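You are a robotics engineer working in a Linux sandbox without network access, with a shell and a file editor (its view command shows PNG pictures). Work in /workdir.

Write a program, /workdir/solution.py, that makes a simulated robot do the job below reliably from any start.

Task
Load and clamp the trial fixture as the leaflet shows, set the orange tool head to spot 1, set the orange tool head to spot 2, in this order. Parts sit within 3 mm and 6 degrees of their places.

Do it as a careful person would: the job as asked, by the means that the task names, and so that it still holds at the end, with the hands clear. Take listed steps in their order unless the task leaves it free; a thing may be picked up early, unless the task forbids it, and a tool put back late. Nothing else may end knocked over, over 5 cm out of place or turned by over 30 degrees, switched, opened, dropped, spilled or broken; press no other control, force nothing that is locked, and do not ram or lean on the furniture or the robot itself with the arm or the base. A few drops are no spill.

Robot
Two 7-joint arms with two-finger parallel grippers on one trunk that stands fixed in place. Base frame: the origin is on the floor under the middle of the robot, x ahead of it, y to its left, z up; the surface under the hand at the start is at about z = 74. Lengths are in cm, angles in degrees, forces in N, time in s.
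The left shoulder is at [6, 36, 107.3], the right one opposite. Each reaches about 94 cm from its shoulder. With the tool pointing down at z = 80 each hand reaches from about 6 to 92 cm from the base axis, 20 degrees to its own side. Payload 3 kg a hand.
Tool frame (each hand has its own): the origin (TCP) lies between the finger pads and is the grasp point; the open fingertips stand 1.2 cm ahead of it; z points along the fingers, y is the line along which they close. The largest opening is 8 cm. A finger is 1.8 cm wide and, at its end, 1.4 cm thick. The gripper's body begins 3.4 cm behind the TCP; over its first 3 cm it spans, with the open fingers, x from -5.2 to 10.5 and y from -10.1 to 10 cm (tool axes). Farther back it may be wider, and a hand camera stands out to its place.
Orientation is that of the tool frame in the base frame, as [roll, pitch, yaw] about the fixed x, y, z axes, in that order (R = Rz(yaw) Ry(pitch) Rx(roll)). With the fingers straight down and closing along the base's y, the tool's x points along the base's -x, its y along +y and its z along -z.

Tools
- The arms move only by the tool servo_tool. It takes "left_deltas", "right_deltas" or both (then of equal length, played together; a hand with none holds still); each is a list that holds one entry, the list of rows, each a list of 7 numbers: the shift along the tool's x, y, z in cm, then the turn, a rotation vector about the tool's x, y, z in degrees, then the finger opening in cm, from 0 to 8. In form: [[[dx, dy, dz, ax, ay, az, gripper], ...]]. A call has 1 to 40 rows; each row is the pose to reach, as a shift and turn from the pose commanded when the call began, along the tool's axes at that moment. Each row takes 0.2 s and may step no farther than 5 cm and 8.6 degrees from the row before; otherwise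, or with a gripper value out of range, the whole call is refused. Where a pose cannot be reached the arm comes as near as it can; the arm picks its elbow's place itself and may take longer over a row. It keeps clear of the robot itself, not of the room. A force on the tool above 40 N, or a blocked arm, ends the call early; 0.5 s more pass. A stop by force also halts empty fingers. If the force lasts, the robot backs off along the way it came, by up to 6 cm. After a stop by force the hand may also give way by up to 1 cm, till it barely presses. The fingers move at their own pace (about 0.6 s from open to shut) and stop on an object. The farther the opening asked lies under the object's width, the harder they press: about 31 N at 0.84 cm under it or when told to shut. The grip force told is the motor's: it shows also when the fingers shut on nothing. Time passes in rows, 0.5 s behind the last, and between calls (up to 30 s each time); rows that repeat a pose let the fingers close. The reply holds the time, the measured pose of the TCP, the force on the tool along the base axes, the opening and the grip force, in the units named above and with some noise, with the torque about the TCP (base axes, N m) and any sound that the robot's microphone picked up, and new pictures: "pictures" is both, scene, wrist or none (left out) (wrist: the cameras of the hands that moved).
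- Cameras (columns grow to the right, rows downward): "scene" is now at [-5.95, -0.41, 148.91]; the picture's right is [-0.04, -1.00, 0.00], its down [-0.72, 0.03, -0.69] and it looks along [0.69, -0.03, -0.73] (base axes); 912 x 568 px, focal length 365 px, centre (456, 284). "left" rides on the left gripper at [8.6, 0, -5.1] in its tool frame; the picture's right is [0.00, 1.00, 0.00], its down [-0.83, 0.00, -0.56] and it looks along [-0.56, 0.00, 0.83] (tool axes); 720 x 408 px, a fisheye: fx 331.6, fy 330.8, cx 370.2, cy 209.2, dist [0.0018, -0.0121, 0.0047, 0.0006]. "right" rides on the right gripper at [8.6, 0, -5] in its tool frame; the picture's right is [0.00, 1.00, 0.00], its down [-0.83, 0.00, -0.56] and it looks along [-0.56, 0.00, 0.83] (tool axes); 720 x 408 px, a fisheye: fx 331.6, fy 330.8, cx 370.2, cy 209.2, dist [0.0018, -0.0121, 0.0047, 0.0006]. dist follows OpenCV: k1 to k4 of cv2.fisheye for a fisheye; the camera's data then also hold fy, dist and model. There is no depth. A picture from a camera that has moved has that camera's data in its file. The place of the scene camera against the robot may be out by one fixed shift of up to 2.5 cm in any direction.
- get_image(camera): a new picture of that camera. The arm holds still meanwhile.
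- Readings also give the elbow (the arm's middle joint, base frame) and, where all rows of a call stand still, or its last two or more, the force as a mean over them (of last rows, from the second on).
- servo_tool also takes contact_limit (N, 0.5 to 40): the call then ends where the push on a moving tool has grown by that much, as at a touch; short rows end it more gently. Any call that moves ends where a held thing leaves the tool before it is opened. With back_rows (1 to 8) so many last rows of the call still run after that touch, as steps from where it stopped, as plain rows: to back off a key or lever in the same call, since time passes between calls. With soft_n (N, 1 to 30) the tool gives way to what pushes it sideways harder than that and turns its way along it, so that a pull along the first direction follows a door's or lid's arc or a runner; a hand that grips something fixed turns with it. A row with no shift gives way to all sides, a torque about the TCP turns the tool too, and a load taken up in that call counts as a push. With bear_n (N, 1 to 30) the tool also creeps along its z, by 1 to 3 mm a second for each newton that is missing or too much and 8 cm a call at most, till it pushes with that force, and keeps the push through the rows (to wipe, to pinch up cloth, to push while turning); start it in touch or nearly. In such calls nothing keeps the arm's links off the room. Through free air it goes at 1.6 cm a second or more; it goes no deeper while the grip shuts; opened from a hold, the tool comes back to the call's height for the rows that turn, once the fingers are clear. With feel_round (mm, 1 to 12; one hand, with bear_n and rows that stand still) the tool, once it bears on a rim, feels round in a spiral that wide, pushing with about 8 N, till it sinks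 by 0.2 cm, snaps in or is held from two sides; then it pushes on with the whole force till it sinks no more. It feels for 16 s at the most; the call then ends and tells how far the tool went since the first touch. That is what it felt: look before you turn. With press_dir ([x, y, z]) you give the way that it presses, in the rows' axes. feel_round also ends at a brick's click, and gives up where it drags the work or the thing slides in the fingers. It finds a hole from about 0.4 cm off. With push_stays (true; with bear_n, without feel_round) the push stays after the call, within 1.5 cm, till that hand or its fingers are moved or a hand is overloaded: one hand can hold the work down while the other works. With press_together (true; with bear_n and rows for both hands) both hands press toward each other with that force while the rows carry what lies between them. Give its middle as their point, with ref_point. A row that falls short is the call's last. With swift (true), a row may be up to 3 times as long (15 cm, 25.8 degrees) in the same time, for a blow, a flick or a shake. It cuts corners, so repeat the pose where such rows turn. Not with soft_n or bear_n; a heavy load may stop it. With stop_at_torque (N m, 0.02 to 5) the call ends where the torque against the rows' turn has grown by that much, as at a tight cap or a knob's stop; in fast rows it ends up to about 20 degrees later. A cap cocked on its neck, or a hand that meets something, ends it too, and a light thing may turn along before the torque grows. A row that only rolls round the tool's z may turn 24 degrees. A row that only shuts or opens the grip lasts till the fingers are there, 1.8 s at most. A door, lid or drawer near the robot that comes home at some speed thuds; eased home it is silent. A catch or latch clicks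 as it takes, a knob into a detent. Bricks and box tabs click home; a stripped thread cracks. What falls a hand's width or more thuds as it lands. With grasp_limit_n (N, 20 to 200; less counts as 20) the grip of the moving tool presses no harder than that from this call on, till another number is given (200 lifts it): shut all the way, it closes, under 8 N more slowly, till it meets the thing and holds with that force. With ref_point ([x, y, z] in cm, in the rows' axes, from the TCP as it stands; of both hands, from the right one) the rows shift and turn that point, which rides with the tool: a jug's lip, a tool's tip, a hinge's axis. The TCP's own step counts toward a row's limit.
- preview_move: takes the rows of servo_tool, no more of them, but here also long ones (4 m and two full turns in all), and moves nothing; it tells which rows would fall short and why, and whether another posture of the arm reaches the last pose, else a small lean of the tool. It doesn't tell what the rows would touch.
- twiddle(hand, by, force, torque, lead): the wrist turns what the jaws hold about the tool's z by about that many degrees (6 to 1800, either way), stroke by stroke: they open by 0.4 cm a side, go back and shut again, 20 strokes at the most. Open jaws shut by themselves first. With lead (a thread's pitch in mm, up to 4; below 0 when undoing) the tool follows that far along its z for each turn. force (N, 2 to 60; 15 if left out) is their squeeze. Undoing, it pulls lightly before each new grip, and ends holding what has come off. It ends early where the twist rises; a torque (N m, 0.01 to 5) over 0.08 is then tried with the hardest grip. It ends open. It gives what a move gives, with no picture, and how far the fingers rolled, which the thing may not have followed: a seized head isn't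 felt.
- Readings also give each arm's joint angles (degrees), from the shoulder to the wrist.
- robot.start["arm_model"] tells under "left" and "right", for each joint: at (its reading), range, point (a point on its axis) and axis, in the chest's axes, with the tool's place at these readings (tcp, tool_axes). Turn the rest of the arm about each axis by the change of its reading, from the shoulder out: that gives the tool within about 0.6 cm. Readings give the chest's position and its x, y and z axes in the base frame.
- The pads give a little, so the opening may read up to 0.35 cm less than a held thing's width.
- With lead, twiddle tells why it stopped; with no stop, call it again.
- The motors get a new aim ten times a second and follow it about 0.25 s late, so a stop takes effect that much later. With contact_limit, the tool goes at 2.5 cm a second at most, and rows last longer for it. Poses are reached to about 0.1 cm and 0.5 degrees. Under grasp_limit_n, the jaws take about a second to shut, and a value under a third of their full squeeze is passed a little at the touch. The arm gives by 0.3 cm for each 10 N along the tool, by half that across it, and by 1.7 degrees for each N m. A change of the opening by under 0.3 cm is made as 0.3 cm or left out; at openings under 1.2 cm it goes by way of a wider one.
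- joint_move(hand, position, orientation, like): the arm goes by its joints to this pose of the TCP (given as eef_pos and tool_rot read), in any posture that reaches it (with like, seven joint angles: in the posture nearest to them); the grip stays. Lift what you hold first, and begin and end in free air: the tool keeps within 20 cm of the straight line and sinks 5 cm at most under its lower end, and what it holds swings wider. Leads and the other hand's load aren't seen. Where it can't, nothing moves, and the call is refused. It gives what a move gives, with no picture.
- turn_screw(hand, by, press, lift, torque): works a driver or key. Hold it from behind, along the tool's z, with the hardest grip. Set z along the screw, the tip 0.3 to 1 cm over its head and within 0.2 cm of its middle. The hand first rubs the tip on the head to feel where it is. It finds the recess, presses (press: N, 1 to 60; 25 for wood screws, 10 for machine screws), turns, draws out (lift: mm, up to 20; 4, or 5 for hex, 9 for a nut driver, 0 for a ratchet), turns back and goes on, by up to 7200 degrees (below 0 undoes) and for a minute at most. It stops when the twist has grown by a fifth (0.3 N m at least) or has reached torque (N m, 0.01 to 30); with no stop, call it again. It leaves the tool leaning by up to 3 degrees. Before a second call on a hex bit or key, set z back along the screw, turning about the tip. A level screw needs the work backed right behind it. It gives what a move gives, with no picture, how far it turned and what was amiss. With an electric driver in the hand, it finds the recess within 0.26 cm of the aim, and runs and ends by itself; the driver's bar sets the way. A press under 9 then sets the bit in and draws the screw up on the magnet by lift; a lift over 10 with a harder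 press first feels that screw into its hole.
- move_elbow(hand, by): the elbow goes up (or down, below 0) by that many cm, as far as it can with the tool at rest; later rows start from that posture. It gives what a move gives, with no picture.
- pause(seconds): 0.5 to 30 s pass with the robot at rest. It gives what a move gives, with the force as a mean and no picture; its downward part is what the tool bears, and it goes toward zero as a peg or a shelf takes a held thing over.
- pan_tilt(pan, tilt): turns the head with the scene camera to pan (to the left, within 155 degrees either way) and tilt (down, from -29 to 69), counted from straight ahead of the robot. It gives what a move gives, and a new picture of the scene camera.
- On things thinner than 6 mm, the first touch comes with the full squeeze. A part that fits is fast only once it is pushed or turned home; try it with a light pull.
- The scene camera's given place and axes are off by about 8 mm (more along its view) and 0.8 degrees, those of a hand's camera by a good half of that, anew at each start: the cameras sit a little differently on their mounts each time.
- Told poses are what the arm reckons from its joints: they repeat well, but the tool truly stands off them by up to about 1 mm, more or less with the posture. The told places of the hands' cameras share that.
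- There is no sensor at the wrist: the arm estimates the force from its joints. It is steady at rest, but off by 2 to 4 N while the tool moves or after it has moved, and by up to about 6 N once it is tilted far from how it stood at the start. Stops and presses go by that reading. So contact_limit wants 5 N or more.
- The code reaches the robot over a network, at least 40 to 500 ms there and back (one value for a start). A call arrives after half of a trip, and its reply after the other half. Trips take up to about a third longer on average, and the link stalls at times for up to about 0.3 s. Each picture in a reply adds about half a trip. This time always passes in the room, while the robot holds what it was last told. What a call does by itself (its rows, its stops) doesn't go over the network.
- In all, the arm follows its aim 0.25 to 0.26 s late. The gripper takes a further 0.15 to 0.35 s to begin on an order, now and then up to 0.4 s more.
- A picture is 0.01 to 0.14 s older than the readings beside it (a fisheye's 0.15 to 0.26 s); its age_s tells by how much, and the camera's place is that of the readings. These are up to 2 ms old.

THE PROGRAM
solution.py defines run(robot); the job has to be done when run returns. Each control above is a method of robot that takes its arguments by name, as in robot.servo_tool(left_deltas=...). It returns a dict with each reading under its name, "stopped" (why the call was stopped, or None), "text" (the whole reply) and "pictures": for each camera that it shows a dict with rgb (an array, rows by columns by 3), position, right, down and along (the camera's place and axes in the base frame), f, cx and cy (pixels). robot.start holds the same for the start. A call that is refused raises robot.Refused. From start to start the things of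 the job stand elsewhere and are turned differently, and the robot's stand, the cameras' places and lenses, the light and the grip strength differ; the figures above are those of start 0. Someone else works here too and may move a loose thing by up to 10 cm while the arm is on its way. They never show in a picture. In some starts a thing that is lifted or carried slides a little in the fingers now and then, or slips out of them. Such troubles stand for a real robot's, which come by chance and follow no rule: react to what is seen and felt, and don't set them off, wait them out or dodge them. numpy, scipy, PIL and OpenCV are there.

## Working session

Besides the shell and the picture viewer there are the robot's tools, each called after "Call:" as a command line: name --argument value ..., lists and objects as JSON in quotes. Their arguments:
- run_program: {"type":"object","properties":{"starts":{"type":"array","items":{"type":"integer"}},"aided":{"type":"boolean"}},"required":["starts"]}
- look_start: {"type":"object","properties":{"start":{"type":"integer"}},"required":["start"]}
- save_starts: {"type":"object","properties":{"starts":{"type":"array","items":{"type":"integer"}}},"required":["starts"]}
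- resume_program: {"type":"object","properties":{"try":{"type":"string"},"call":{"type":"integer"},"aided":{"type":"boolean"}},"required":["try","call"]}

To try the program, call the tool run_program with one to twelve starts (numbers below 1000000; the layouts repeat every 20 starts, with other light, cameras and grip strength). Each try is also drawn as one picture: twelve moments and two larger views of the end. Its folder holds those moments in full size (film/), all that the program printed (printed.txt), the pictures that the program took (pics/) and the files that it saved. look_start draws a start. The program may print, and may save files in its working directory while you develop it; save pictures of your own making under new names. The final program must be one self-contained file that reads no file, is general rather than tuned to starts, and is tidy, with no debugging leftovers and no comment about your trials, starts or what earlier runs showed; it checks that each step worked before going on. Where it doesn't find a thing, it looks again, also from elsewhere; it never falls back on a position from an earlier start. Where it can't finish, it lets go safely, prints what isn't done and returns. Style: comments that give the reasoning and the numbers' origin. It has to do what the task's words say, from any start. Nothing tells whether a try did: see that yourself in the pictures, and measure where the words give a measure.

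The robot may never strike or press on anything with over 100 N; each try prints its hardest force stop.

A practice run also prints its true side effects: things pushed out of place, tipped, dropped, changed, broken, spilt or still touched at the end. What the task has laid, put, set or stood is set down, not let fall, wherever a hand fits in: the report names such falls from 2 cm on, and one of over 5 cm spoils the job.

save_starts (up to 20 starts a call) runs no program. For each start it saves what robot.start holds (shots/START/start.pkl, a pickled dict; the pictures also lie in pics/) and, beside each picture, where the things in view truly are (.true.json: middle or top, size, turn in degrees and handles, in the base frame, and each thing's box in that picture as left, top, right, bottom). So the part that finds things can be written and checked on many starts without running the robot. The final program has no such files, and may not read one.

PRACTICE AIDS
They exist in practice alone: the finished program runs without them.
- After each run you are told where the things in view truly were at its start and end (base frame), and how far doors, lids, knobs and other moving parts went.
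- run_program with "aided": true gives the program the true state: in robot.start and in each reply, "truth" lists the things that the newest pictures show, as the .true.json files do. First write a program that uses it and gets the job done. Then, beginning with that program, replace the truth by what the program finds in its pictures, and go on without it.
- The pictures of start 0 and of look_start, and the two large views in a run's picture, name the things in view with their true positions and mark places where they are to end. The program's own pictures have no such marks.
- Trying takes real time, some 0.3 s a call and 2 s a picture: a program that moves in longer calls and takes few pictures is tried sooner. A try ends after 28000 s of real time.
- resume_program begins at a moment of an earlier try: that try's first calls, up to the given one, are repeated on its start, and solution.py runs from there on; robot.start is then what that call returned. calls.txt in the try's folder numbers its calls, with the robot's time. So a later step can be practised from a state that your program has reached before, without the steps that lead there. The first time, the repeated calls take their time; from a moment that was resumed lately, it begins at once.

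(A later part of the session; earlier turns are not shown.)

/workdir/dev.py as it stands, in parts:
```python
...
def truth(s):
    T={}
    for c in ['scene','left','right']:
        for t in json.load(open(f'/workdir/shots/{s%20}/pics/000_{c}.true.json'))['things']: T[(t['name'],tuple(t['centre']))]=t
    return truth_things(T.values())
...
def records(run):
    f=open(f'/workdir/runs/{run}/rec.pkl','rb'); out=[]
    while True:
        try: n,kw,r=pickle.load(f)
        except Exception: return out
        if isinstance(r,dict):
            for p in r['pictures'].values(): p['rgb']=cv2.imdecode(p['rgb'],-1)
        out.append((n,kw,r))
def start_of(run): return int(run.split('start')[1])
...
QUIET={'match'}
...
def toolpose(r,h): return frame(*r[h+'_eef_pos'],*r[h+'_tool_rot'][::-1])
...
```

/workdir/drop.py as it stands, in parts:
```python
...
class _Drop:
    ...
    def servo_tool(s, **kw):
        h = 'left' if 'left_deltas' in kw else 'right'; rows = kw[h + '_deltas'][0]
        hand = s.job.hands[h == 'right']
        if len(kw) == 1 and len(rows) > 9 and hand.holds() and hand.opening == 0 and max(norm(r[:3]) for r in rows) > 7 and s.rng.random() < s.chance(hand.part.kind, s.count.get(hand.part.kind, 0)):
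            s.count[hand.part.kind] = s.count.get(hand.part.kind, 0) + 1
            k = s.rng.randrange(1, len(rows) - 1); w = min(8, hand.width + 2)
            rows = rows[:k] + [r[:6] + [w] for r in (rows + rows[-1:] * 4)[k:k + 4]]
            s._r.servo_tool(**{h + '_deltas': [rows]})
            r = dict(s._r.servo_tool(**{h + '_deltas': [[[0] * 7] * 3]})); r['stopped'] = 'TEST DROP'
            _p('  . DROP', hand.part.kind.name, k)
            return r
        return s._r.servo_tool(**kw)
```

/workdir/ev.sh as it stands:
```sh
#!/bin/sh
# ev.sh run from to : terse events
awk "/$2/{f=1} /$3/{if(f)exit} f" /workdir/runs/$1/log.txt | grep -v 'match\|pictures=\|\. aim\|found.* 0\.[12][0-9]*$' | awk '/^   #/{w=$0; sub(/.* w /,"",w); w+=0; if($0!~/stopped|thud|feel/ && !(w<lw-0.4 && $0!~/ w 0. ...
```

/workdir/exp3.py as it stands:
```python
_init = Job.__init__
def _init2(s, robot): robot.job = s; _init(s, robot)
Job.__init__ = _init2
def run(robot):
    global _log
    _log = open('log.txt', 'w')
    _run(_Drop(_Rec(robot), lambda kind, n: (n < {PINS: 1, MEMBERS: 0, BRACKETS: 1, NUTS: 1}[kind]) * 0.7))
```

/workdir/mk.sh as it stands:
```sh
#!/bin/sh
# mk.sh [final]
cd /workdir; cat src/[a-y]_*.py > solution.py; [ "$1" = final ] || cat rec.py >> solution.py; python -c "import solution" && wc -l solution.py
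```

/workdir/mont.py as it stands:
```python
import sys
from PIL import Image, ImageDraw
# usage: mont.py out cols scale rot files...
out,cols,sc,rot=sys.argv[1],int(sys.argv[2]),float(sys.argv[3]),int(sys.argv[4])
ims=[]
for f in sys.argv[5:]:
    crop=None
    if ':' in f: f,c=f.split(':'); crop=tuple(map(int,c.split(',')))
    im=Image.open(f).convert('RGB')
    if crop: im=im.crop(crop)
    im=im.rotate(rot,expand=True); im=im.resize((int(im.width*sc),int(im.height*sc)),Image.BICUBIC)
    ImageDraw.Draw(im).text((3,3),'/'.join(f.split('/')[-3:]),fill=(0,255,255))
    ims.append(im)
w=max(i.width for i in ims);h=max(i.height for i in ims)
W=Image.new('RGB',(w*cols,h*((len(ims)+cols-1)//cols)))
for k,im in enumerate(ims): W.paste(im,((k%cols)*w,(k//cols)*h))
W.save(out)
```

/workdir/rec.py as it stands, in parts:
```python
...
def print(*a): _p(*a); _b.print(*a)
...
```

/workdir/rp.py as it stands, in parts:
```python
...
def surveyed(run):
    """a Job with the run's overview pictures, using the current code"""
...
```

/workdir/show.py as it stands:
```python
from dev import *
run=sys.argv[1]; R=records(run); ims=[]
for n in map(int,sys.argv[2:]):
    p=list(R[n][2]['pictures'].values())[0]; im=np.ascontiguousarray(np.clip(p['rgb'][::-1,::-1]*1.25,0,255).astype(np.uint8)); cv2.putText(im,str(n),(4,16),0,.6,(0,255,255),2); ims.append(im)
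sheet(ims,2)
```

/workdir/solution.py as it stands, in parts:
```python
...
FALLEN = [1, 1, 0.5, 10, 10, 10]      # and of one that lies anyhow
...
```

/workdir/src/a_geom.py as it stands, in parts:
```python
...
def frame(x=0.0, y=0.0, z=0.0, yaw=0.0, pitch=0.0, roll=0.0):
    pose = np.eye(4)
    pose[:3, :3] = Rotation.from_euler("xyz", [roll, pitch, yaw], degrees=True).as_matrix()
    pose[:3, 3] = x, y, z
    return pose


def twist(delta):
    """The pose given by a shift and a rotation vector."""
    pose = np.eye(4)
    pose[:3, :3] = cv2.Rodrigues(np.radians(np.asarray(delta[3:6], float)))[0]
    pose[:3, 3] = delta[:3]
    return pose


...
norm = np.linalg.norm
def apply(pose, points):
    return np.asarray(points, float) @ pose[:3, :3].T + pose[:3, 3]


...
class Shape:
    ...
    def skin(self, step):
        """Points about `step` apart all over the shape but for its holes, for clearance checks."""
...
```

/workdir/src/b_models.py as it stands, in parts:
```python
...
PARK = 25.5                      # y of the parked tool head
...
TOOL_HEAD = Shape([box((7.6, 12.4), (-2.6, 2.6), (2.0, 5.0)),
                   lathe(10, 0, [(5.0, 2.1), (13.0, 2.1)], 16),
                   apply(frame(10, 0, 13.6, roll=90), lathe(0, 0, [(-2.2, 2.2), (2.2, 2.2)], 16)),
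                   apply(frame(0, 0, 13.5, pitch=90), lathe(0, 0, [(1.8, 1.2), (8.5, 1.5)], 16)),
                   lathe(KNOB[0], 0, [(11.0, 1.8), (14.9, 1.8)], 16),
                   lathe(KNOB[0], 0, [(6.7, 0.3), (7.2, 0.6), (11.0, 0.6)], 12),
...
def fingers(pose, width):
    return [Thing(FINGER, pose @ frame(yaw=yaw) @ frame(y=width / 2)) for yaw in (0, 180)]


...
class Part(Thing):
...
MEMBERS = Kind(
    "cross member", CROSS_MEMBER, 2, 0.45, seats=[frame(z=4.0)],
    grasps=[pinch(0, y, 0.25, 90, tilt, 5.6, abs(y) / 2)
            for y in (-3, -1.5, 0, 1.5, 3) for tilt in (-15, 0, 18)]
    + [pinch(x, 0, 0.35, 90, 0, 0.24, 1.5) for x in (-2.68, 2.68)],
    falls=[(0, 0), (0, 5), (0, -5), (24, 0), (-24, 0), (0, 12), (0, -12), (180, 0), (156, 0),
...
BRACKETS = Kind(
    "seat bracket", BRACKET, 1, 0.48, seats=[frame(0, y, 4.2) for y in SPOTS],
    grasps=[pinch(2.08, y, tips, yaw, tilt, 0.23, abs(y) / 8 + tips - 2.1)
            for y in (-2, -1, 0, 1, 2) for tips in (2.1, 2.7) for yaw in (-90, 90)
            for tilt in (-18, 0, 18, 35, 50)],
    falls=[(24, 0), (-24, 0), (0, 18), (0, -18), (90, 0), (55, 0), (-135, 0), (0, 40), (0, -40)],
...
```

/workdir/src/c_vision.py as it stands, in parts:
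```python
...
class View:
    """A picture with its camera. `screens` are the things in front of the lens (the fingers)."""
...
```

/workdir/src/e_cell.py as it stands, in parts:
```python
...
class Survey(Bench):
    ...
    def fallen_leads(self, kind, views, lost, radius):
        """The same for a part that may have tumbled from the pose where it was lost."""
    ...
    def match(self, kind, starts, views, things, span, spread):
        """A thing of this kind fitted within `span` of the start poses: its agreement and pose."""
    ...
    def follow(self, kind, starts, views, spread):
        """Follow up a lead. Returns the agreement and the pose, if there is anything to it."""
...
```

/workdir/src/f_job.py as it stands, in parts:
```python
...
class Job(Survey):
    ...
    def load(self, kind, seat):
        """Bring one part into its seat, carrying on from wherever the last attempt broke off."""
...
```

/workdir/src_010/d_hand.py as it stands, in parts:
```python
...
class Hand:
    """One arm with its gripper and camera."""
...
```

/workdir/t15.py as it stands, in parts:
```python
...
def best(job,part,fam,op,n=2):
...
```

```bash
cd /workdir && export OMP_NUM_THREADS=1; (python fake.py 0 1 2 3 4 5 6 7 8 9 > o1 2>&1 & python fake.py 10 11 12 13 14 15 16 17 18 19 > o2 2>&1; wait); cat o1 o2 | awk '{printf "%s %s %s %s%s; ", $1,$3,$6, gsub(/ASIDE/,""), ($0~/FAIL|UNREACH|Error/?" BAD":"")}'; sed -i 's/k = s.rng.randrange(1, len(rows) - 1)/k = s.rng.randrange(1, min(22, len(rows) - 1))/' drop.py; sed -i 's/{PINS: 1, MEMBERS: 0, BRACKETS: 1, NUTS: 1}\[kind\]) \* 0.7/{PINS: 1, MEMBERS: 1, BRACKETS: 1, NUTS: 2}[kind]) * (0.25 if kind is MEMBERS else 0.6)/' exp3.py; ./mk.sh && cat drop.py exp3.py >> solution.py && python -c "import solution"
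```

```text
Traceback recent  0; File line <module> 0; for in  0; ~~~~~~~~^^^^^^^^^^^   0; File line load 0; if self.check_seat(kind,  0; ~~~~~~~~~~~~~~~^^^^^^^^^^^^^^^^^^^   0; File line check_seat 0; score agreement(kind.shape, self.things()) 0; File line agreement 0; edges view.outline(shape,  0; ^^^^^^^^^^^^   0; AttributeError: object attribute 0 BAD; Traceback recent  0; File line <module> 0; for in  0; ~~~~~~~~^^^^^^^^^^^   0; File line load 0; if self.check_seat(kind,  0; ~~~~~~~~~~~~~~~^^^^^^^^^^^^^^^^^^^   0; File line check_seat 0; score agreement(kind.shape, self.things()) 0; File line agreement 0; edges view.outline(shape,  0; ^^^^^^^^^^^^   0; AttributeError: object attribute 0 BAD; 1676 solution.py
```

Call:
run_program --starts '[81,102,110,113,116,119]'

```text
start 81: the program ran to its end; ended at 2864 s after 782 calls; force stops 0; side effects: none; picture: runs/015_start81/film.png
truly, at the start (base frame, cm): locating pin middle [61.7, -31.3, 76.1], turned 110.0 degrees; seat bracket middle [55.5, 62.3, 76.0], turned -60.0 degrees; locating pin middle [43.2, -13.7, 76.1], turned 57.0 degrees; seat bracket middle [46.7, 39.3, 76.0], turned -42.0 degrees; short cross member middle [56.3, -4.7, 74.8], turned 3.0 degrees; black weld nut middle [50.6, -17.2, 77.1], turned -92.0 degrees; black weld nut middle [50.4, -23.2, 77.1], turned -75.0 degrees; black weld nut middle [56.6, -17.4, 77.1], turned -58.0 degrees; black weld nut middle [56.4, -23.4, 77.1], turned -41.0 degrees; orange tool head middle [69.5, 42.5, 84.5], slid to 0.0 (shut 0.0, open 34.5); left toggle clamp middle [53.5, 23.5, 81.8], turned to 85.0 degrees (shut 0.0, open 85.0); right toggle clamp middle [53.5, 10.5, 81.8], turned to 85.0 degrees (shut 0.0, open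 85.0); leaflet middle [88.6, 17.1, 87.3], turned -90.0 degrees; grey parts board middle [56.5, -20.4, 75.3], turned -92.0 degrees
truly, at the end (base frame, cm): locating pin middle [62.0, 29.8, 77.9], turned 66.0 degrees; seat bracket middle [62.1, 23.5, 80.2], turned -90.0 degrees; locating pin middle [62.0, 4.2, 77.9], turned 146.0 degrees; seat bracket middle [62.1, 10.4, 80.2], turned -90.0 degrees; short cross member middle [61.9, 17.1, 78.8], turned -90.0 degrees; black weld nut middle [63.4, 9.3, 79.4], turned -97.0 degrees; black weld nut middle [62.0, 21.1, 79.0], turned 29.0 degrees; black weld nut middle [62.0, 25.9, 79.0], turned 30.0 degrees; black weld nut middle [62.0, 12.8, 79.0], turned -30.0 degrees; orange tool head middle [69.5, 42.5, 84.5], slid to 0.0 (shut 0.0, open 34.5); left toggle clamp middle [53.5, 23.5, 81.8], turned to 85.0 degrees (shut 0.0, open 85.0)
truly, parts that move: orange tool head slides from 0 (shut) to 345 (open) mm: 0 at the start, 0 to 0 on the way, 0 at the end; left toggle clamp turns from 0 (shut) to 85 (open) degrees: 85 at the start, 85 to 85 on the way, 85 at the end; right toggle clamp turns from 0 (shut) to 85 (open) degrees: 85 at the start, 84.9 to 85 on the way, 84.9 at the end
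load locating pin 1: the left arm stopped short: TEST DROP
load weld nut 1: the left arm stopped short: TEST DROP
load weld nut 1: the left arm stopped short: TEST DROP
load weld nut 2: no weld nut is found where a hand can take it
load weld nut 4: no weld nut is found where a hand can take it
load weld nut 4: no weld nut is found where a hand can take it
load weld nut 4: no weld nut is found where a hand can take it
load weld nut 4: no weld nut is found where a hand can take it
load weld nut 4: no weld nut is found where a hand can take it
load weld nut 4: no weld nut is found where a hand can take it
Not done: load weld nut 4, shut clamp 1, shut clamp 2, set the tool head to spot 1, set the tool head to spot 2

start 102: the program ran to its end; ended at 1904 s after 425 calls; force stops 0; side effects: none; picture: runs/015_start102/film.png
truly, at the start (base frame, cm): locating pin middle [41.5, 6.0, 76.1], turned 79.0 degrees; seat bracket middle [39.2, 49.7, 76.0], turned -49.0 degrees; locating pin middle [36.0, -9.3, 76.1], turned -123.0 degrees; seat bracket middle [37.7, 13.9, 76.0], turned 123.0 degrees; short cross member middle [50.9, -0.4, 74.8], turned -1.0 degrees; black weld nut middle [39.0, -12.7, 77.1], turned -83.0 degrees; black weld nut middle [39.7, -18.6, 77.1], turned -66.0 degrees; black weld nut middle [45.0, -12.0, 77.1], turned -49.0 degrees; black weld nut middle [45.6, -17.9, 77.1], turned -32.0 degrees; orange tool head middle [59.5, 47.5, 84.5], slid to 0.0 (shut 0.0, open 34.5); left toggle clamp middle [43.5, 28.5, 81.8], turned to 85.0 degrees (shut 0.0, open 85.0); right toggle clamp middle [43.5, 15.5, 81.8], turned to 85.0 degrees (shut 0.0, open 85.0); grey parts board middle [45.3, -15.0, 75.3], turned -83.0 degrees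; leaflet middle [85.8, 18.3, 87.3], turned -105.0 degrees
truly, at the end (base frame, cm): locating pin middle [52.0, 34.8, 77.9], turned -150.0 degrees; seat bracket middle [64.3, -4.0, 76.0], turned -91.0 degrees; locating pin middle [52.0, 9.2, 77.9], turned -138.0 degrees; seat bracket middle [52.1, 28.6, 80.2], turned -90.0 degrees; short cross member middle [52.1, 22.0, 78.8], turned 90.0 degrees; black weld nut middle [39.0, -12.7, 77.1], turned -83.0 degrees; black weld nut middle [39.7, -18.6, 77.1], turned -66.0 degrees; black weld nut middle [45.0, -12.1, 77.1], turned -50.0 degrees; black weld nut middle [45.6, -17.9, 77.1], turned -32.0 degrees; orange tool head middle [59.5, 47.5, 84.5], slid to 0.0 (shut 0.0, open 34.5); left toggle clamp middle [43.5, 28.5, 81.8], turned to 85.0 degrees (shut 0.0, open 85.0)
truly, parts that move: orange tool head slides from 0 (shut) to 345 (open) mm: 0 at the start, 0 to 0 on the way, 0 at the end; left toggle clamp turns from 0 (shut) to 85 (open) degrees: 85 at the start, 85 to 85 on the way, 85 at the end; right toggle clamp turns from 0 (shut) to 85 (open) degrees: 85 at the start, 85 to 85 on the way, 85 at the end
load locating pin 1: the left arm stopped short: TEST DROP
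load cross member 1: the left arm stopped short: TEST DROP
load seat bracket 1: the left arm stopped short: TEST DROP
load seat bracket 2: the left arm stopped short: stopped in row 23 (left hand): the arm was blocked (forearm on something outside); the commanded pose is now the measured one
load seat bracket 2: the left arm stopped short: stopped in row 8 (left hand): the arm was blocked; the commanded pose is now the measured one
load seat bracket 2: the left arm stopped short: stopped in row 8 (left hand): the arm was blocked (forearm on something outside); the commanded pose is now the measured one
load seat bracket 2: the left arm stopped short: stopped in row 8 (left hand): the arm was blocked (forearm on something outside); the commanded pose is now the measured one
load seat bracket 2: the left arm stopped short: stopped in row 8 (left hand): the arm was blocked; the commanded pose is now the measured one
load seat bracket 2: the left arm stopped short: stopped in row 8 (left hand): the arm was blocked; the commanded pose is now the measured one
Not done: load seat bracket 2, load weld nut 1, load weld nut 2, load weld nut 3, load weld nut 4, shut clamp 1, shut clamp 2, set the tool head to spot 1, set the tool head to spot 2

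start 110: the program ran to its end; ended at 1354 s after 360 calls; force stops 0; side effects: none; picture: runs/015_start110/film.png
truly, at the start (base frame, cm): locating pin middle [46.3, -13.1, 76.1], turned 65.0 degrees; seat bracket middle [46.9, 26.3, 76.0], turned -149.0 degrees; locating pin middle [76.7, -31.5, 76.1], turned 78.0 degrees; seat bracket middle [46.1, 15.1, 76.0], turned 33.0 degrees; short cross member middle [65.6, -16.1, 74.8], turned 14.0 degrees; black weld nut middle [54.5, -32.2, 77.1], turned -80.0 degrees; black weld nut middle [55.6, -38.2, 77.1], turned -63.0 degrees; black weld nut middle [60.4, -31.2, 77.1], turned -46.0 degrees; black weld nut middle [61.5, -37.1, 77.1], turned -29.0 degrees; orange tool head middle [69.5, 32.5, 84.5], slid to 0.0 (shut 0.0, open 34.5); left toggle clamp middle [53.5, 13.5, 81.8], turned to 85.0 degrees (shut 0.0, open 85.0); right toggle clamp middle [53.5, 0.5, 81.8], turned to 85.0 degrees (shut 0.0, open 85.0); grey parts board middle [61.0, -34.2, 75.3], turned -80.0 degrees
truly, at the end (base frame, cm): locating pin middle [62.0, 19.8, 77.9], turned 22.0 degrees; seat bracket middle [46.9, 26.3, 76.0], turned -149.0 degrees; locating pin middle [62.0, -5.8, 78.0], turned 144.0 degrees; seat bracket middle [46.1, 15.1, 76.0], turned 33.0 degrees; short cross member middle [64.0, -7.9, 78.7], turned 54.0 degrees; black weld nut middle [54.5, -32.2, 77.1], turned -80.0 degrees; black weld nut middle [55.6, -38.2, 77.1], turned -63.0 degrees; black weld nut middle [60.4, -31.2, 77.1], turned -46.0 degrees; black weld nut middle [61.5, -37.1, 77.1], turned -29.0 degrees; orange tool head middle [69.5, 32.5, 84.5], slid to 0.0 (shut 0.0, open 34.5); grey parts board middle [61.0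, -34.2, 75.3], turned -80.0 degrees
truly, parts that move: orange tool head slides from 0 (shut) to 345 (open) mm: 0 at the start, 0 to 0 on the way, 0 at the end; left toggle clamp turns from 0 (shut) to 85 (open) degrees: 85 at the start, 85 to 85 on the way, 85 at the end; right toggle clamp turns from 0 (shut) to 85 (open) degrees: 85 at the start, 85 to 85 on the way, 85 at the end
load locating pin 2: the right arm stopped short: TEST DROP
load cross member 1: the right arm stopped short: TEST DROP
load cross member 1: no cross member is found where a hand can take it
load cross member 1: no cross member is found where a hand can take it
load cross member 1: no cross member is found where a hand can take it
load cross member 1: no cross member is found where a hand can take it
load cross member 1: no cross member is found where a hand can take it
Not done: load cross member 1, load seat bracket 1, load seat bracket 2, load weld nut 1, load weld nut 2, load weld nut 3, load weld nut 4, shut clamp 1, shut clamp 2, set the tool head to spot 1, set the tool head to spot 2

start 113: the program ran to its end; ended at 1995 s after 504 calls; force stops 0; side effects: none; picture: runs/015_start113/film.png
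truly, at the start (base frame, cm): locating pin middle [75.6, -16.2, 76.1], turned -58.0 degrees; seat bracket middle [60.1, 58.3, 76.0], turned 46.0 degrees; locating pin middle [45.4, -6.7, 76.1], turned -160.0 degrees; seat bracket middle [41.8, 23.0, 76.0], turned -129.0 degrees; short cross member middle [64.2, -4.4, 74.8], turned -168.0 degrees; black weld nut middle [50.2, -17.3, 77.1], turned -85.0 degrees; black weld nut middle [50.8, -23.3, 77.1], turned -68.0 degrees; black weld nut middle [56.2, -16.8, 77.1], turned -51.0 degrees; black weld nut middle [56.7, -22.7, 77.1], turned -34.0 degrees; orange tool head middle [64.5, 42.5, 84.5], slid to 0.0 (shut 0.0, open 34.5); left toggle clamp middle [48.5, 23.5, 81.8], turned to 85.0 degrees (shut 0.0, open 85.0); right toggle clamp middle [48.5, 10.5, 81.8], turned to 85.0 degrees (shut 0.0, open 85.0); grey parts board middle [56.5, -19.8, 75.3], turned -85.0 degrees
truly, at the end (base frame, cm): locating pin middle [57.0, 4.2, 77.9], turned 4.0 degrees; seat bracket middle [60.1, 58.3, 76.0], turned 46.0 degrees; locating pin middle [57.0, 29.8, 77.9], turned 116.0 degrees; seat bracket middle [41.8, 23.0, 76.0], turned -129.0 degrees; short cross member middle [63.8, 13.8, 77.4], turned -97.0 degrees; black weld nut middle [50.2, -17.3, 77.1], turned -85.0 degrees; black weld nut middle [50.8, -23.3, 77.1], turned -68.0 degrees; black weld nut middle [56.2, -16.8, 77.1], turned -51.0 degrees; black weld nut middle [56.7, -22.7, 77.1], turned -34.0 degrees; orange tool head middle [64.5, 42.5, 84.5], slid to 0.0 (shut 0.0, open 34.5); left toggle clamp middle [48.5, 23.5, 81.8], turned to 85.0 degrees (shut 0.0, open 85.0)
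truly, parts that move: orange tool head slides from 0 (shut) to 345 (open) mm: 0 at the start, 0 to 0 on the way, 0 at the end; left toggle clamp turns from 0 (shut) to 85 (open) degrees: 85 at the start, 85 to 85 on the way, 85 at the end; right toggle clamp turns from 0 (shut) to 85 (open) degrees: 85 at the start, 85 to 85 on the way, 85 at the end
load locating pin 1: the left arm stopped short: TEST DROP
load locating pin 2: the right arm stopped short: stopped in row 10 (right hand): the held thing left the tool; the commanded pose is now the measured one
load locating pin 2: no locating pin is found where a hand can take it
load cross member 1: the right arm stopped short: TEST DROP
load cross member 1: no cross member is found where a hand can take it
load cross member 1: the cross member is no longer where it was
load cross member 1: the cross member did not come between the fingers as it should
load cross member 1: no cross member is found where a hand can take it
load cross member 1: the cross member did not come between the fingers as it should
Not done: load cross member 1, load seat bracket 1, load seat bracket 2, load weld nut 1, load weld nut 2, load weld nut 3, load weld nut 4, shut clamp 1, shut clamp 2, set the tool head to spot 1, set the tool head to spot 2

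start 116: the program ran to its end; ended at 3530 s after 603 calls; force stops 0; side effects: none; picture: runs/015_start116/film.png
truly, at the start (base frame, cm): locating pin middle [54.5, -44.0, 76.1], turned 109.0 degrees; seat bracket middle [48.2, 33.1, 76.0], turned 44.0 degrees; locating pin middle [81.4, -23.6, 76.1], turned -139.0 degrees; seat bracket middle [44.4, 14.3, 76.0], turned -92.0 degrees; short cross member middle [61.7, -18.3, 74.8], turned -6.0 degrees; black weld nut middle [54.0, -27.5, 77.1], turned -90.0 degrees; black weld nut middle [54.0, -33.5, 77.1], turned -73.0 degrees; black weld nut middle [60.0, -27.5, 77.1], turned -56.0 degrees; black weld nut middle [60.0, -33.5, 77.1], turned -39.0 degrees; orange tool head middle [69.5, 32.5, 84.5], slid to 0.0 (shut 0.0, open 34.5); left toggle clamp middle [53.5, 13.5, 81.8], turned to 85.0 degrees (shut 0.0, open 85.0); right toggle clamp middle [53.5, 0.5, 81.8], turned to 85.0 degrees (shut 0.0, open 85.0); grey parts board middle [60.0, -30.5, 75.3], turned -90.0 degrees
truly, at the end (base frame, cm): locating pin middle [62.0, 19.8, 77.9], turned -36.0 degrees; seat bracket middle [54.3, 46.9, 74.2], turned -105.0 degrees; locating pin middle [62.0, -5.8, 77.9], turned -78.0 degrees; seat bracket middle [62.1, 13.5, 80.2], turned -90.0 degrees; short cross member middle [62.1, 7.0, 78.8], turned 90.0 degrees; black weld nut middle [54.0, -27.5, 77.1], turned -90.0 degrees; black weld nut middle [54.0, -33.5, 77.1], turned -73.0 degrees; black weld nut middle [60.0, -27.5, 77.1], turned -56.0 degrees; black weld nut middle [60.0, -33.5, 77.1], turned -39.0 degrees; orange tool head middle [69.5, 32.0, 84.5], slid to 0.49 (shut 0.0, open 34.5); grey parts board middle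 [60.0, -30.5, 75.3], turned -90.0 degrees
truly, parts that move: orange tool head slides from 0 (shut) to 345 (open) mm: 0 at the start, 0 to 4.9 on the way, 4.9 at the end; left toggle clamp turns from 0 (shut) to 85 (open) degrees: 85 at the start, 85 to 85 on the way, 85 at the end; right toggle clamp turns from 0 (shut) to 85 (open) degrees: 85 at the start, 85 to 85 on the way, 85 at the end
load locating pin 1: the right arm stopped short: TEST DROP
load seat bracket 1: the left arm stopped short: TEST DROP
load seat bracket 2: the left arm stopped short: stopped in row 16 (left hand): the held thing left the tool; the commanded pose is now the measured one
load seat bracket 2: no grasp takes the seat bracket to its seat
load seat bracket 2: no grasp takes the seat bracket to its seat
load seat bracket 2: no grasp takes the seat bracket to its seat
load seat bracket 2: the seat bracket did not come between the fingers as it should
load seat bracket 2: no grasp takes the seat bracket to its seat
Not done: load seat bracket 2, load weld nut 1, load weld nut 2, load weld nut 3, load weld nut 4, shut clamp 1, shut clamp 2, set the tool head to spot 1, set the tool head to spot 2

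start 119: the program ran to its end; ended at 1513 s after 373 calls; force stops 0; side effects: trial member is still touched; picture: runs/015_start119/film.png
truly, at the start (base frame, cm): locating pin middle [51.9, -3.1, 76.1], turned -93.0 degrees; seat bracket middle [56.6, 53.2, 76.0], turned 161.0 degrees; locating pin middle [38.0, -7.9, 76.1], turned -121.0 degrees; seat bracket middle [37.3, 14.5, 76.0], turned -127.0 degrees; short cross member middle [51.7, -32.8, 74.8], turned 11.0 degrees; black weld nut middle [52.3, -7.2, 77.1], turned -108.0 degrees; black weld nut middle [50.4, -12.9, 77.1], turned -91.0 degrees; black weld nut middle [58.0, -9.1, 77.1], turned -74.0 degrees; black weld nut middle [56.1, -14.8, 77.1], turned -57.0 degrees; orange tool head middle [59.5, 42.5, 84.5], slid to 0.0 (shut 0.0, open 34.5); grey parts board middle [57.1, -12.0, 75.3], turned -108.0 degrees; left toggle clamp middle [43.5, 23.5, 81.8], turned to 85.0 degrees (shut 0.0, open 85.0); right toggle clamp middle [43.5, 10.5, 81.8], turned to 85.0 degrees (shut 0.0, open 85.0)
truly, at the end (base frame, cm): locating pin middle [52.0, 4.2, 77.9], turned 162.0 degrees; seat bracket middle [56.6, 53.2, 76.0], turned 161.0 degrees; locating pin middle [52.0, 29.8, 77.9], turned -166.0 degrees; seat bracket middle [37.3, 14.5, 76.0], turned -127.0 degrees; short cross member middle [51.8, -21.7, 77.4], turned 25.0 degrees; black weld nut middle [52.3, -7.2, 77.1], turned -108.0 degrees; black weld nut middle [50.4, -12.9, 77.1], turned -91.0 degrees; black weld nut middle [58.0, -9.1, 77.1], turned -74.0 degrees; black weld nut middle [56.1, -14.7, 77.1], turned -57.0 degrees; orange tool head middle [59.5, 42.5, 84.5], slid to 0.0 (shut 0.0, open 34.5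); grey parts board middle [57.0, -11.8, 75.3], turned -108.0 degrees; right toggle clamp middle [43.5, 10.5, 81.8], turned to 85.0 degrees (shut 0.0, open 85.0); left toggle clamp middle [43.5, 23.5, 81.8], turned to 85.0 degrees (shut 0.0, open 85.0); leaflet middle [87.4, 2.1, 87.3], turned -86.0 degrees
truly, parts that move: orange tool head slides from 0 (shut) to 345 (open) mm: 0 at the start, 0 to 0 on the way, 0 at the end; left toggle clamp turns from 0 (shut) to 85 (open) degrees: 85 at the start, 85 to 85 on the way, 85 at the end; right toggle clamp turns from 0 (shut) to 85 (open) degrees: 85 at the start, 85 to 85 on the way, 85 at the end
load locating pin 2: the right arm stopped short: TEST DROP
load locating pin 2: no grasp takes the locating pin to its seat
load cross member 1: the right arm stopped short: TEST DROP
load cross member 1: no cross member is found where a hand can take it
load cross member 1: no cross member is found where a hand can take it
load cross member 1: there is no room to set the cross member down
load cross member 1: there is no room to set the cross member down
load cross member 1: there is no room to set the cross member down
take the hands clear: there is no room to set the cross member down
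take the hands clear: there is no room to set the cross member down
take the hands clear: there is no room to set the cross member down
take the hands clear: there is no room to set the cross member down
take the hands clear: there is no room to set the cross member down
take the hands clear: there is no room to set the cross member down
Not done: load cross member 1, load seat bracket 1, load seat bracket 2, load weld nut 1, load weld nut 2, load weld nut 3, load weld nut 4, shut clamp 1, shut clamp 2, set the tool head to spot 1, set the tool head to spot 2
```

```bash
cd /workdir && grep -m1 'found leaflet' runs/015_start102/log.txt; grep -v 'match\|found' runs/015_start102/log.txt | grep -m1 -B3 -A3 'was blocked' | sed 's/, /,/g; s/  */ /g' | cut -c1-150;  echo; ./ev.sh 015_start116 'held thing left' 'no grasp' | head -24; echo; ./ev.sh 015_start110 'DROP cross' 'no cross' | head; echo; ./ev.sh 015_start113 'DROP cross' 'no longer' | head -12; echo; ./ev.sh 015_start119 'DROP cross' 'no room' | tail -12
```

```text
  . found leaflet [84.44 18.57 87.2 ] -15.45 0.0 0.66
 # 409 1674.3 l [38.57,58.44,75.54] [-179.8,15.1,142.9] w 7.59 f [0.6,0.0,0.4] j [-31,22,1,148,72,14,-138] 
 # 410 1675.8 l [38.53,58.37,76.62] [-179.8,15.1,142.8] w 7.59 f [-0.5,-0.1,-2.6] j [-30,20,0,149,69,15,-135] 
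 . aside 2.97 [37.18 59.02 75.48] -0.0 26.5 22
 # 411 1711.1 l [37.25,59.02,81.03] [179.9,-48.8,-179.9] w 7.59 f [0.8,-0.5,-1.7] j [6,32,-33,127,-5,70,-25] stopped in row 23 (left hand): the arm wa
load seat bracket 2: the left arm stopped short: stopped in row 23 (left hand): the arm was blocked (forearm on something outside); the commanded pose
 . aside 2.97 [37.18 59.02 75.48] -0.0 26.5 22
 # 412 1743.4 l [37.21,59.02,81.02] [179.9,-48.8,-179.9] w 7.59 f [1.5,-0.2,-0.7] j [6,32,-33,127,-6,70,-25] stopped in row 8 (left hand): the arm was

 # 147 572.7 l [53.6,47.02,82.99] [179.8,-0.3,164.2] w 3.65 f [0.9,1.6,-1.2] row 16 the held thing left the tool 
load bracket 2: the left arm stopped short: row 16 the held thing left the tool
 . aside 203.05 [59.58 47.08 76.74] -15.8 133.1 41
 . found bracket [37.88 31.02 76.02] 141.7 0.0 0.31
 . found bracket [57.68 34.31 77.52] -89.99 0.0 0.33
 . found bracket [57.69 34.33 77.52] -89.97 0.0 0.31
 . found bracket [51.67 44.1 77.11] 165.06 33.52 0.42
 . found bracket [49.6 44.69 74.14] -14.97 140.28 0.64
 . choose bracket 203.1 left [ 1.69 -0. 0.37] [49.4 44.75 76.45] yaw -15.0 tilt 0.0 8.0
 # 170 737.8 l [49.59,44.68,76.51] [-179.9,0.1,165.3] w 7.58 f [1.6,0.8,-0.1] 
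 . aside 203.06 [60.19 46.92 76.7 ] -14.7 140.28 41
 . found bracket [57.79 34.25 77.52] -89.77 0.0 0.31
 . found bracket [62.77 46.26 76.92] -15.04 41.44 0.37
 . found bracket [60.28 46.93 74.07] -14.91 139.94 0.62
 . choose bracket 203.03 left [ 1.69 -0. 0.37] [60.09 46.98 76.38] yaw -15.0 tilt 0.0 8.0
 # 194 901.7 l [60.19,46.98,76.4] [-179.9,0.0,164.8] w 7.58 f [1.3,0.2,-1.1] 
 . aside 203.04 [60.13 46.94 76.64] -15.2 139.94 41
 . found bracket [62.68 46.26 76.89] -14.96 41.05 0.42
 . found bracket [60.17 46.89 74.08] -14.97 140.51 0.67
 . choose bracket 203.39 left [ 1.69 -0. 0.37] [59.96 46.95 76.4 ] yaw -15.0 tilt -15.0 8.0
 . aside 203.04 [60.13 46.93 76.65] -16.2 140.51 41

 . DROP cross member 12
load cross member 1: the right arm stopped short: TEST DROP
 . found cross member [32.26 14.06 74.81] 22.2 0.0 0.35

 . DROP cross member 16
load cross member 1: the right arm stopped short: TEST DROP
 . seat [ 0.17 0.1 -0.07 0.1 0.14 0.01] 0.24
 . seat [-0.14 -0.02 -0.03 0.1 0.02 0.02] 0.11
 . seat [-0.02 0.13 -0.04 0.15 0.21 -0.16] 0.24
 . found cross member [63.13 13.9 78.7 ] -6.76 22.77 0.73
 . found cross member [82.99 11.79 74.82] 0.84 0.0 0.31
 . found cross member [63.65 13.82 77.47] -6.74 162.02 0.63
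load cross member 1: no cross member is found where a hand can take it
 . found cross member [63.43 13.83 78.58] -6.58 0.41 0.54
 . found cross member [63.63 13.76 77.69] -6.64 163.89 0.42
 . found cross member [63.28 13.85 78.78] -6.59 5.22 0.61

 . DROP cross member 11
load cross member 1: the right arm stopped short: TEST DROP
load cross member 1: no cross member is found where a hand can take it
load cross member 1: no cross member is found where a hand can take it
 . found cross member [ 51.81 -21.6 76.43] -64.38 7.18 0.57
 . found cross member [ 51.85 -21.72 76.38] -64.39 10.14 0.79
 . choose cross member 101.93 right [2.68 2.02 1.4 ] [ 54.85 -23.33 76.68] yaw 26.0 tilt -14.77 4.14
 # 371 1509.2 r [54.9,-23.35,76.88] [169.4,14.8,-156.9] w 4.1 f [-1.3,1.7,-1.0]  row 8 TOUCH
```

```bash
cd /workdir && cat > ta.py <<'EOF'
from dev import *
R=records('015_start102'); r=R[411][2]; print(r['left_elbow'],r['chest position'],R[411][2]['time'])
EOF
python ta.py; ls runs/015_start102/film | tr '\n' ' '; grep 'found seat\|choose\|^load' runs/014_start84/log.txt | awk '/held thing/{f=1} f' | head -14 | sed 's/  */ /g' | cut -c1-80; python show.py 014_start84 144 146 >/dev/null; python mont.py pics/a.png 1 1 0 pics/a.png runs/015_start102/film/11_*.png
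```

```text
[28.91, 38.0, 130.49] [-0.0, -0.01, 107.32] 1711.1
00_0s.png 01_37s.png 02_76s.png 03_141s.png 04_234s.png 05_338s.png 06_581s.png 07_880s.png 08_1186s.png 09_1389s.png 10_1634s.png 11_1904s.png load seat bracket 2: the left arm stopped short: stopped in row 9 (left hand): t
 . found seat bracket [60.83 35.92 77.64] 20.13 0.0 0.39
 . found seat bracket [62.17 22.64 80.24] 179.67 0.0 0.31
 . found seat bracket [60.83 35.89 77.63] 19.51 0.0 0.38
 . found seat bracket [61.3 22.64 77.64] -179.87 0.0 0.33
 . found seat bracket [103.54 19.32 76.01] 152.55 0.0 0.36
 . found seat bracket [103.54 19.32 76.01] 152.55 0.0 0.36
load seat bracket 2: no seat bracket is found where a hand can take it
 . found seat bracket [28.89 14.84 76.01] 134.68 0.0 0.34
 . found seat bracket [60.88 35.86 77.64] 19.22 0.0 0.41
 . found seat bracket [62.22 22.64 80.23] -178.24 0.0 0.39
 . found seat bracket [60.88 35.86 77.64] 19.22 0.0 0.41
load seat bracket 2: no seat bracket is found where a hand can take it
 . found seat bracket [60.97 35.88 77.64] 21.74 0.0 0.39
```

View /workdir/pics/a.png

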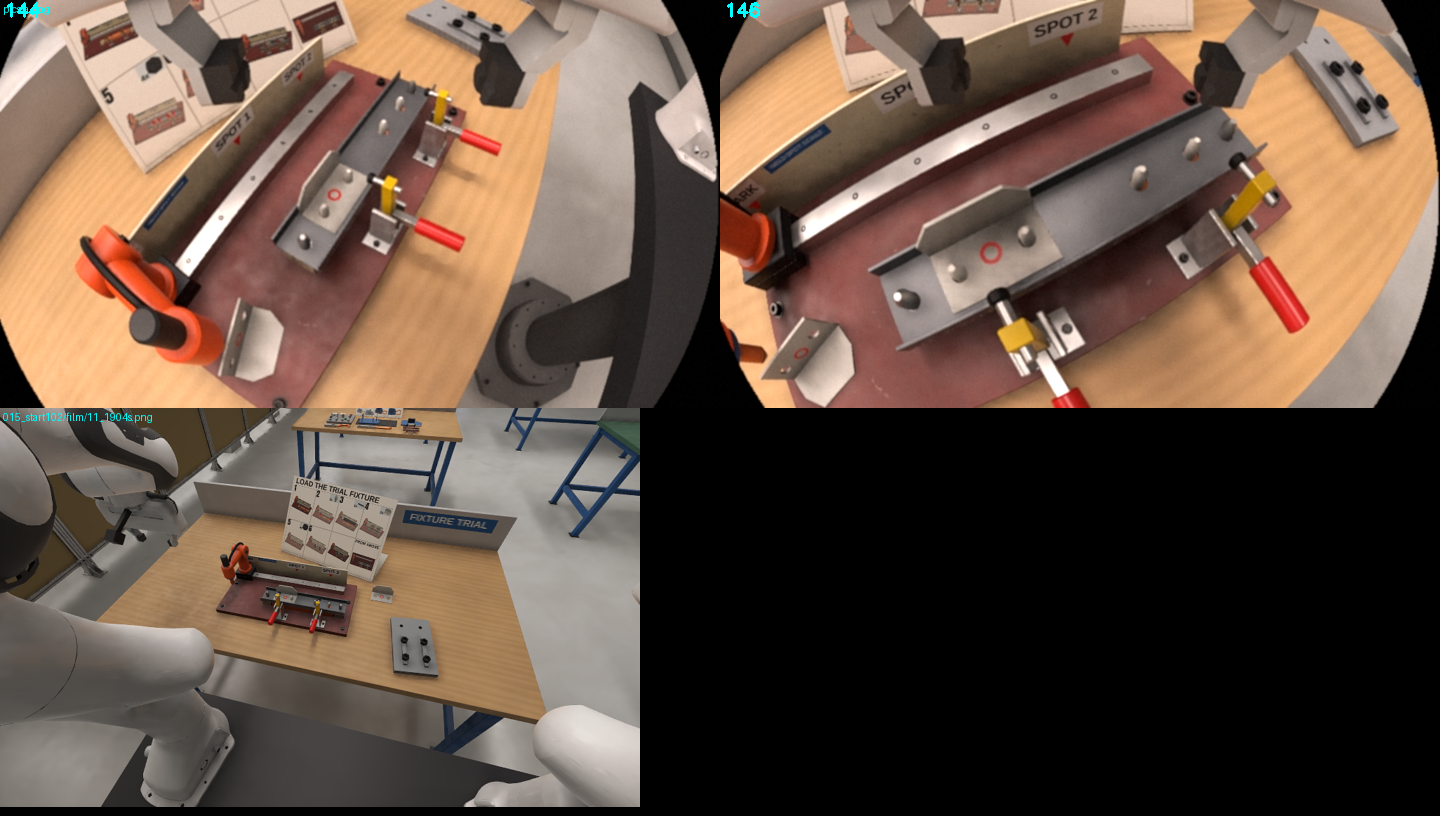

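```bash
cd /workdir && cat > t38.py <<'EOF'
from dev import *
import re
def fk(h,angles):
    link,P,A=np.eye(4),[],[]
    for pivot,axis,turn in zip(h.pivots,h.axes,angles-h.model_angles):
        P.append(apply(link,pivot)); A.append(link[:3,:3]@axis); j=twist([0,0,0,*axis*turn]); j[:3,3]=pivot-apply(j,pivot); link=link@j
    return P,A
for run in sys.argv[1:]:
    s=start_of(run)
    class Rb: start=pickle.load(open(f'shots/{s%20}/start.pkl','rb'))
    H={n[0]:Hand(Rb,n) for n in ('left','right')}; F=truth(s)['F']; sk=apply(F@frame(y=PARK),TOOL_HEAD.skin(1)); best={}
    for l in open(run+'/log.txt'):
        if '. clamp' in l: break
        m=re.match(r'   # (\d+) \S+ ([lr]) .* j (\[[^]]*\])',l)
        if m:
            P,A=fk(H[m[2]],np.array(eval(m[3]),float))
            for sg in (-1,1):
                d=min(norm(sk-(P[5]+sg*k*A[5]),axis=1).min() for k in (0,4,8)); key=m[2]+'+-'[sg<0]
                best[key]=min(best.get(key,(99,)),(round(float(d),1),int(m[1])))
    print(run[5:],{k:v for k,v in best.items() if v[0]<10})
EOF
python t38.py runs/015_start102 runs/009* runs/008* runs/014*| grep -v '{}'; cat > ta.py <<'EOF'
from rp import *
QUIET.add('found')
run='014_start84'; job=surveyed(run); R=records(run); h=job.hands[0]; V=[]
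for n in (138,140,142):
    T=toolpose(R[n][2],'left'); V.append(View(R[n][2]['pictures']['left'],T@h.eye,fingers(T,8)))
job.loaded=[Part(MEMBERS,job.origin@MEMBERS.seats[0]),Part(BRACKETS,job.origin@BRACKETS.seats[0])]
BRACKETS.falls=[(90,0)]; QUIET.clear()
for L in job.fallen_leads(BRACKETS,V,frame(60.9,35.9,77),0):
    for st in L: print(job.follow(BRACKETS,st,V,FALLEN))
EOF
python ta.py
```

```text
015_start102 {'l-': (5.1, 414), 'l+': (9.5, 150)}
009_start44 {'l+': (8.1, 52)}
009_start46 {'l+': (8.4, 49)}
009_start49 {'l+': (7.6, 58)}
009_start50 {'l+': (7.6, 49)}
009_start52 {'l+': (8.1, 48)}
009_start53 {'l+': (8.8, 49)}
009_start55 {'l+': (8.3, 127)}
009_start59 {'l+': (9.3, 50)}
008_start20 {'l+': (7.3, 49)}
008_start22 {'l+': (9.8, 50)}
008_start37 {'l+': (7.8, 48)}
014_start81 {'l+': (8.2, 88)}
014_start84 {'l+': (8.9, 64)}
014_start85 {'l-': (9.6, 91), 'l+': (9.7, 50)}
014_start87 {'l+': (8.7, 50)}
014_start88 {'l-': (6.9, 160), 'l+': (9.0, 74)}
None
  . match seat bracket [  62.59   36.51   77.74  117.33   20.27 -116.12] 0.73 3 1
(np.float64(0.7348352198205721), array([[ 0.01,  0.33, -0.94, 62.59],
       [ 0.  , -0.94, -0.33, 36.51],
       [-1.  , -0.  , -0.01, 77.74],
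       [ 0.  ,  0.  ,  0.  ,  1.  ]]))
```

```bash
cd /workdir && grep -m1 -A14 'found seat bracket \[60.88' runs/014_start84/log.txt | grep 'wrist\|found\|match'| sed 's/ f \[.*j \[[^]]*\]//; s/  */ /g' | cut -c1-110
```

```text
 . found seat bracket [60.88 35.86 77.64] 19.22 0.0 0.41
 . found seat bracket [62.22 22.64 80.23] -178.24 0.0 0.39
 # 194 621.6 l [50.18, 26.72, 92.71] [-180.0, -10.0, 25.1] w 7.97 pictures=wrist 
 . match seat bracket [38.03 4.58 74. 0. 0. -1.09] 0.24 2 1
 . match seat bracket [ 38.05 18.42 74. -0. 0. -179.02] 0.2 3 1
 . match seat bracket [ 38.05 18.35 74. -0. 0. -179.16] 0.2 3 1
 . match seat bracket [ 37.99 25.07 73.99 0. -0. 178.85] 0.2 3 1
 . match seat bracket [37.92 9.38 74. 0. 0. -1.1 ] 0.17 3 1
 . match seat bracket [ 38.06 18.34 74. -0. 0. -179.11] 0.2 3 1
 . match seat bracket [ 38.05 11.11 74. 0. -0. -179.83] 0.22 3 1
 . match seat bracket [ 37.99 25.03 73.98 0. -0. 178.81] 0.21 3 1
 . match seat bracket [ 38.05 11.12 74. 0. -0. -179.84] 0.23 3 1
 . match seat bracket [ 38.05 11.11 74. 0. -0. -179.87] 0.22 3 1
 . match seat bracket [ 37.99 25.07 73.99 0. -0. 178.82] 0.2 3 1
```

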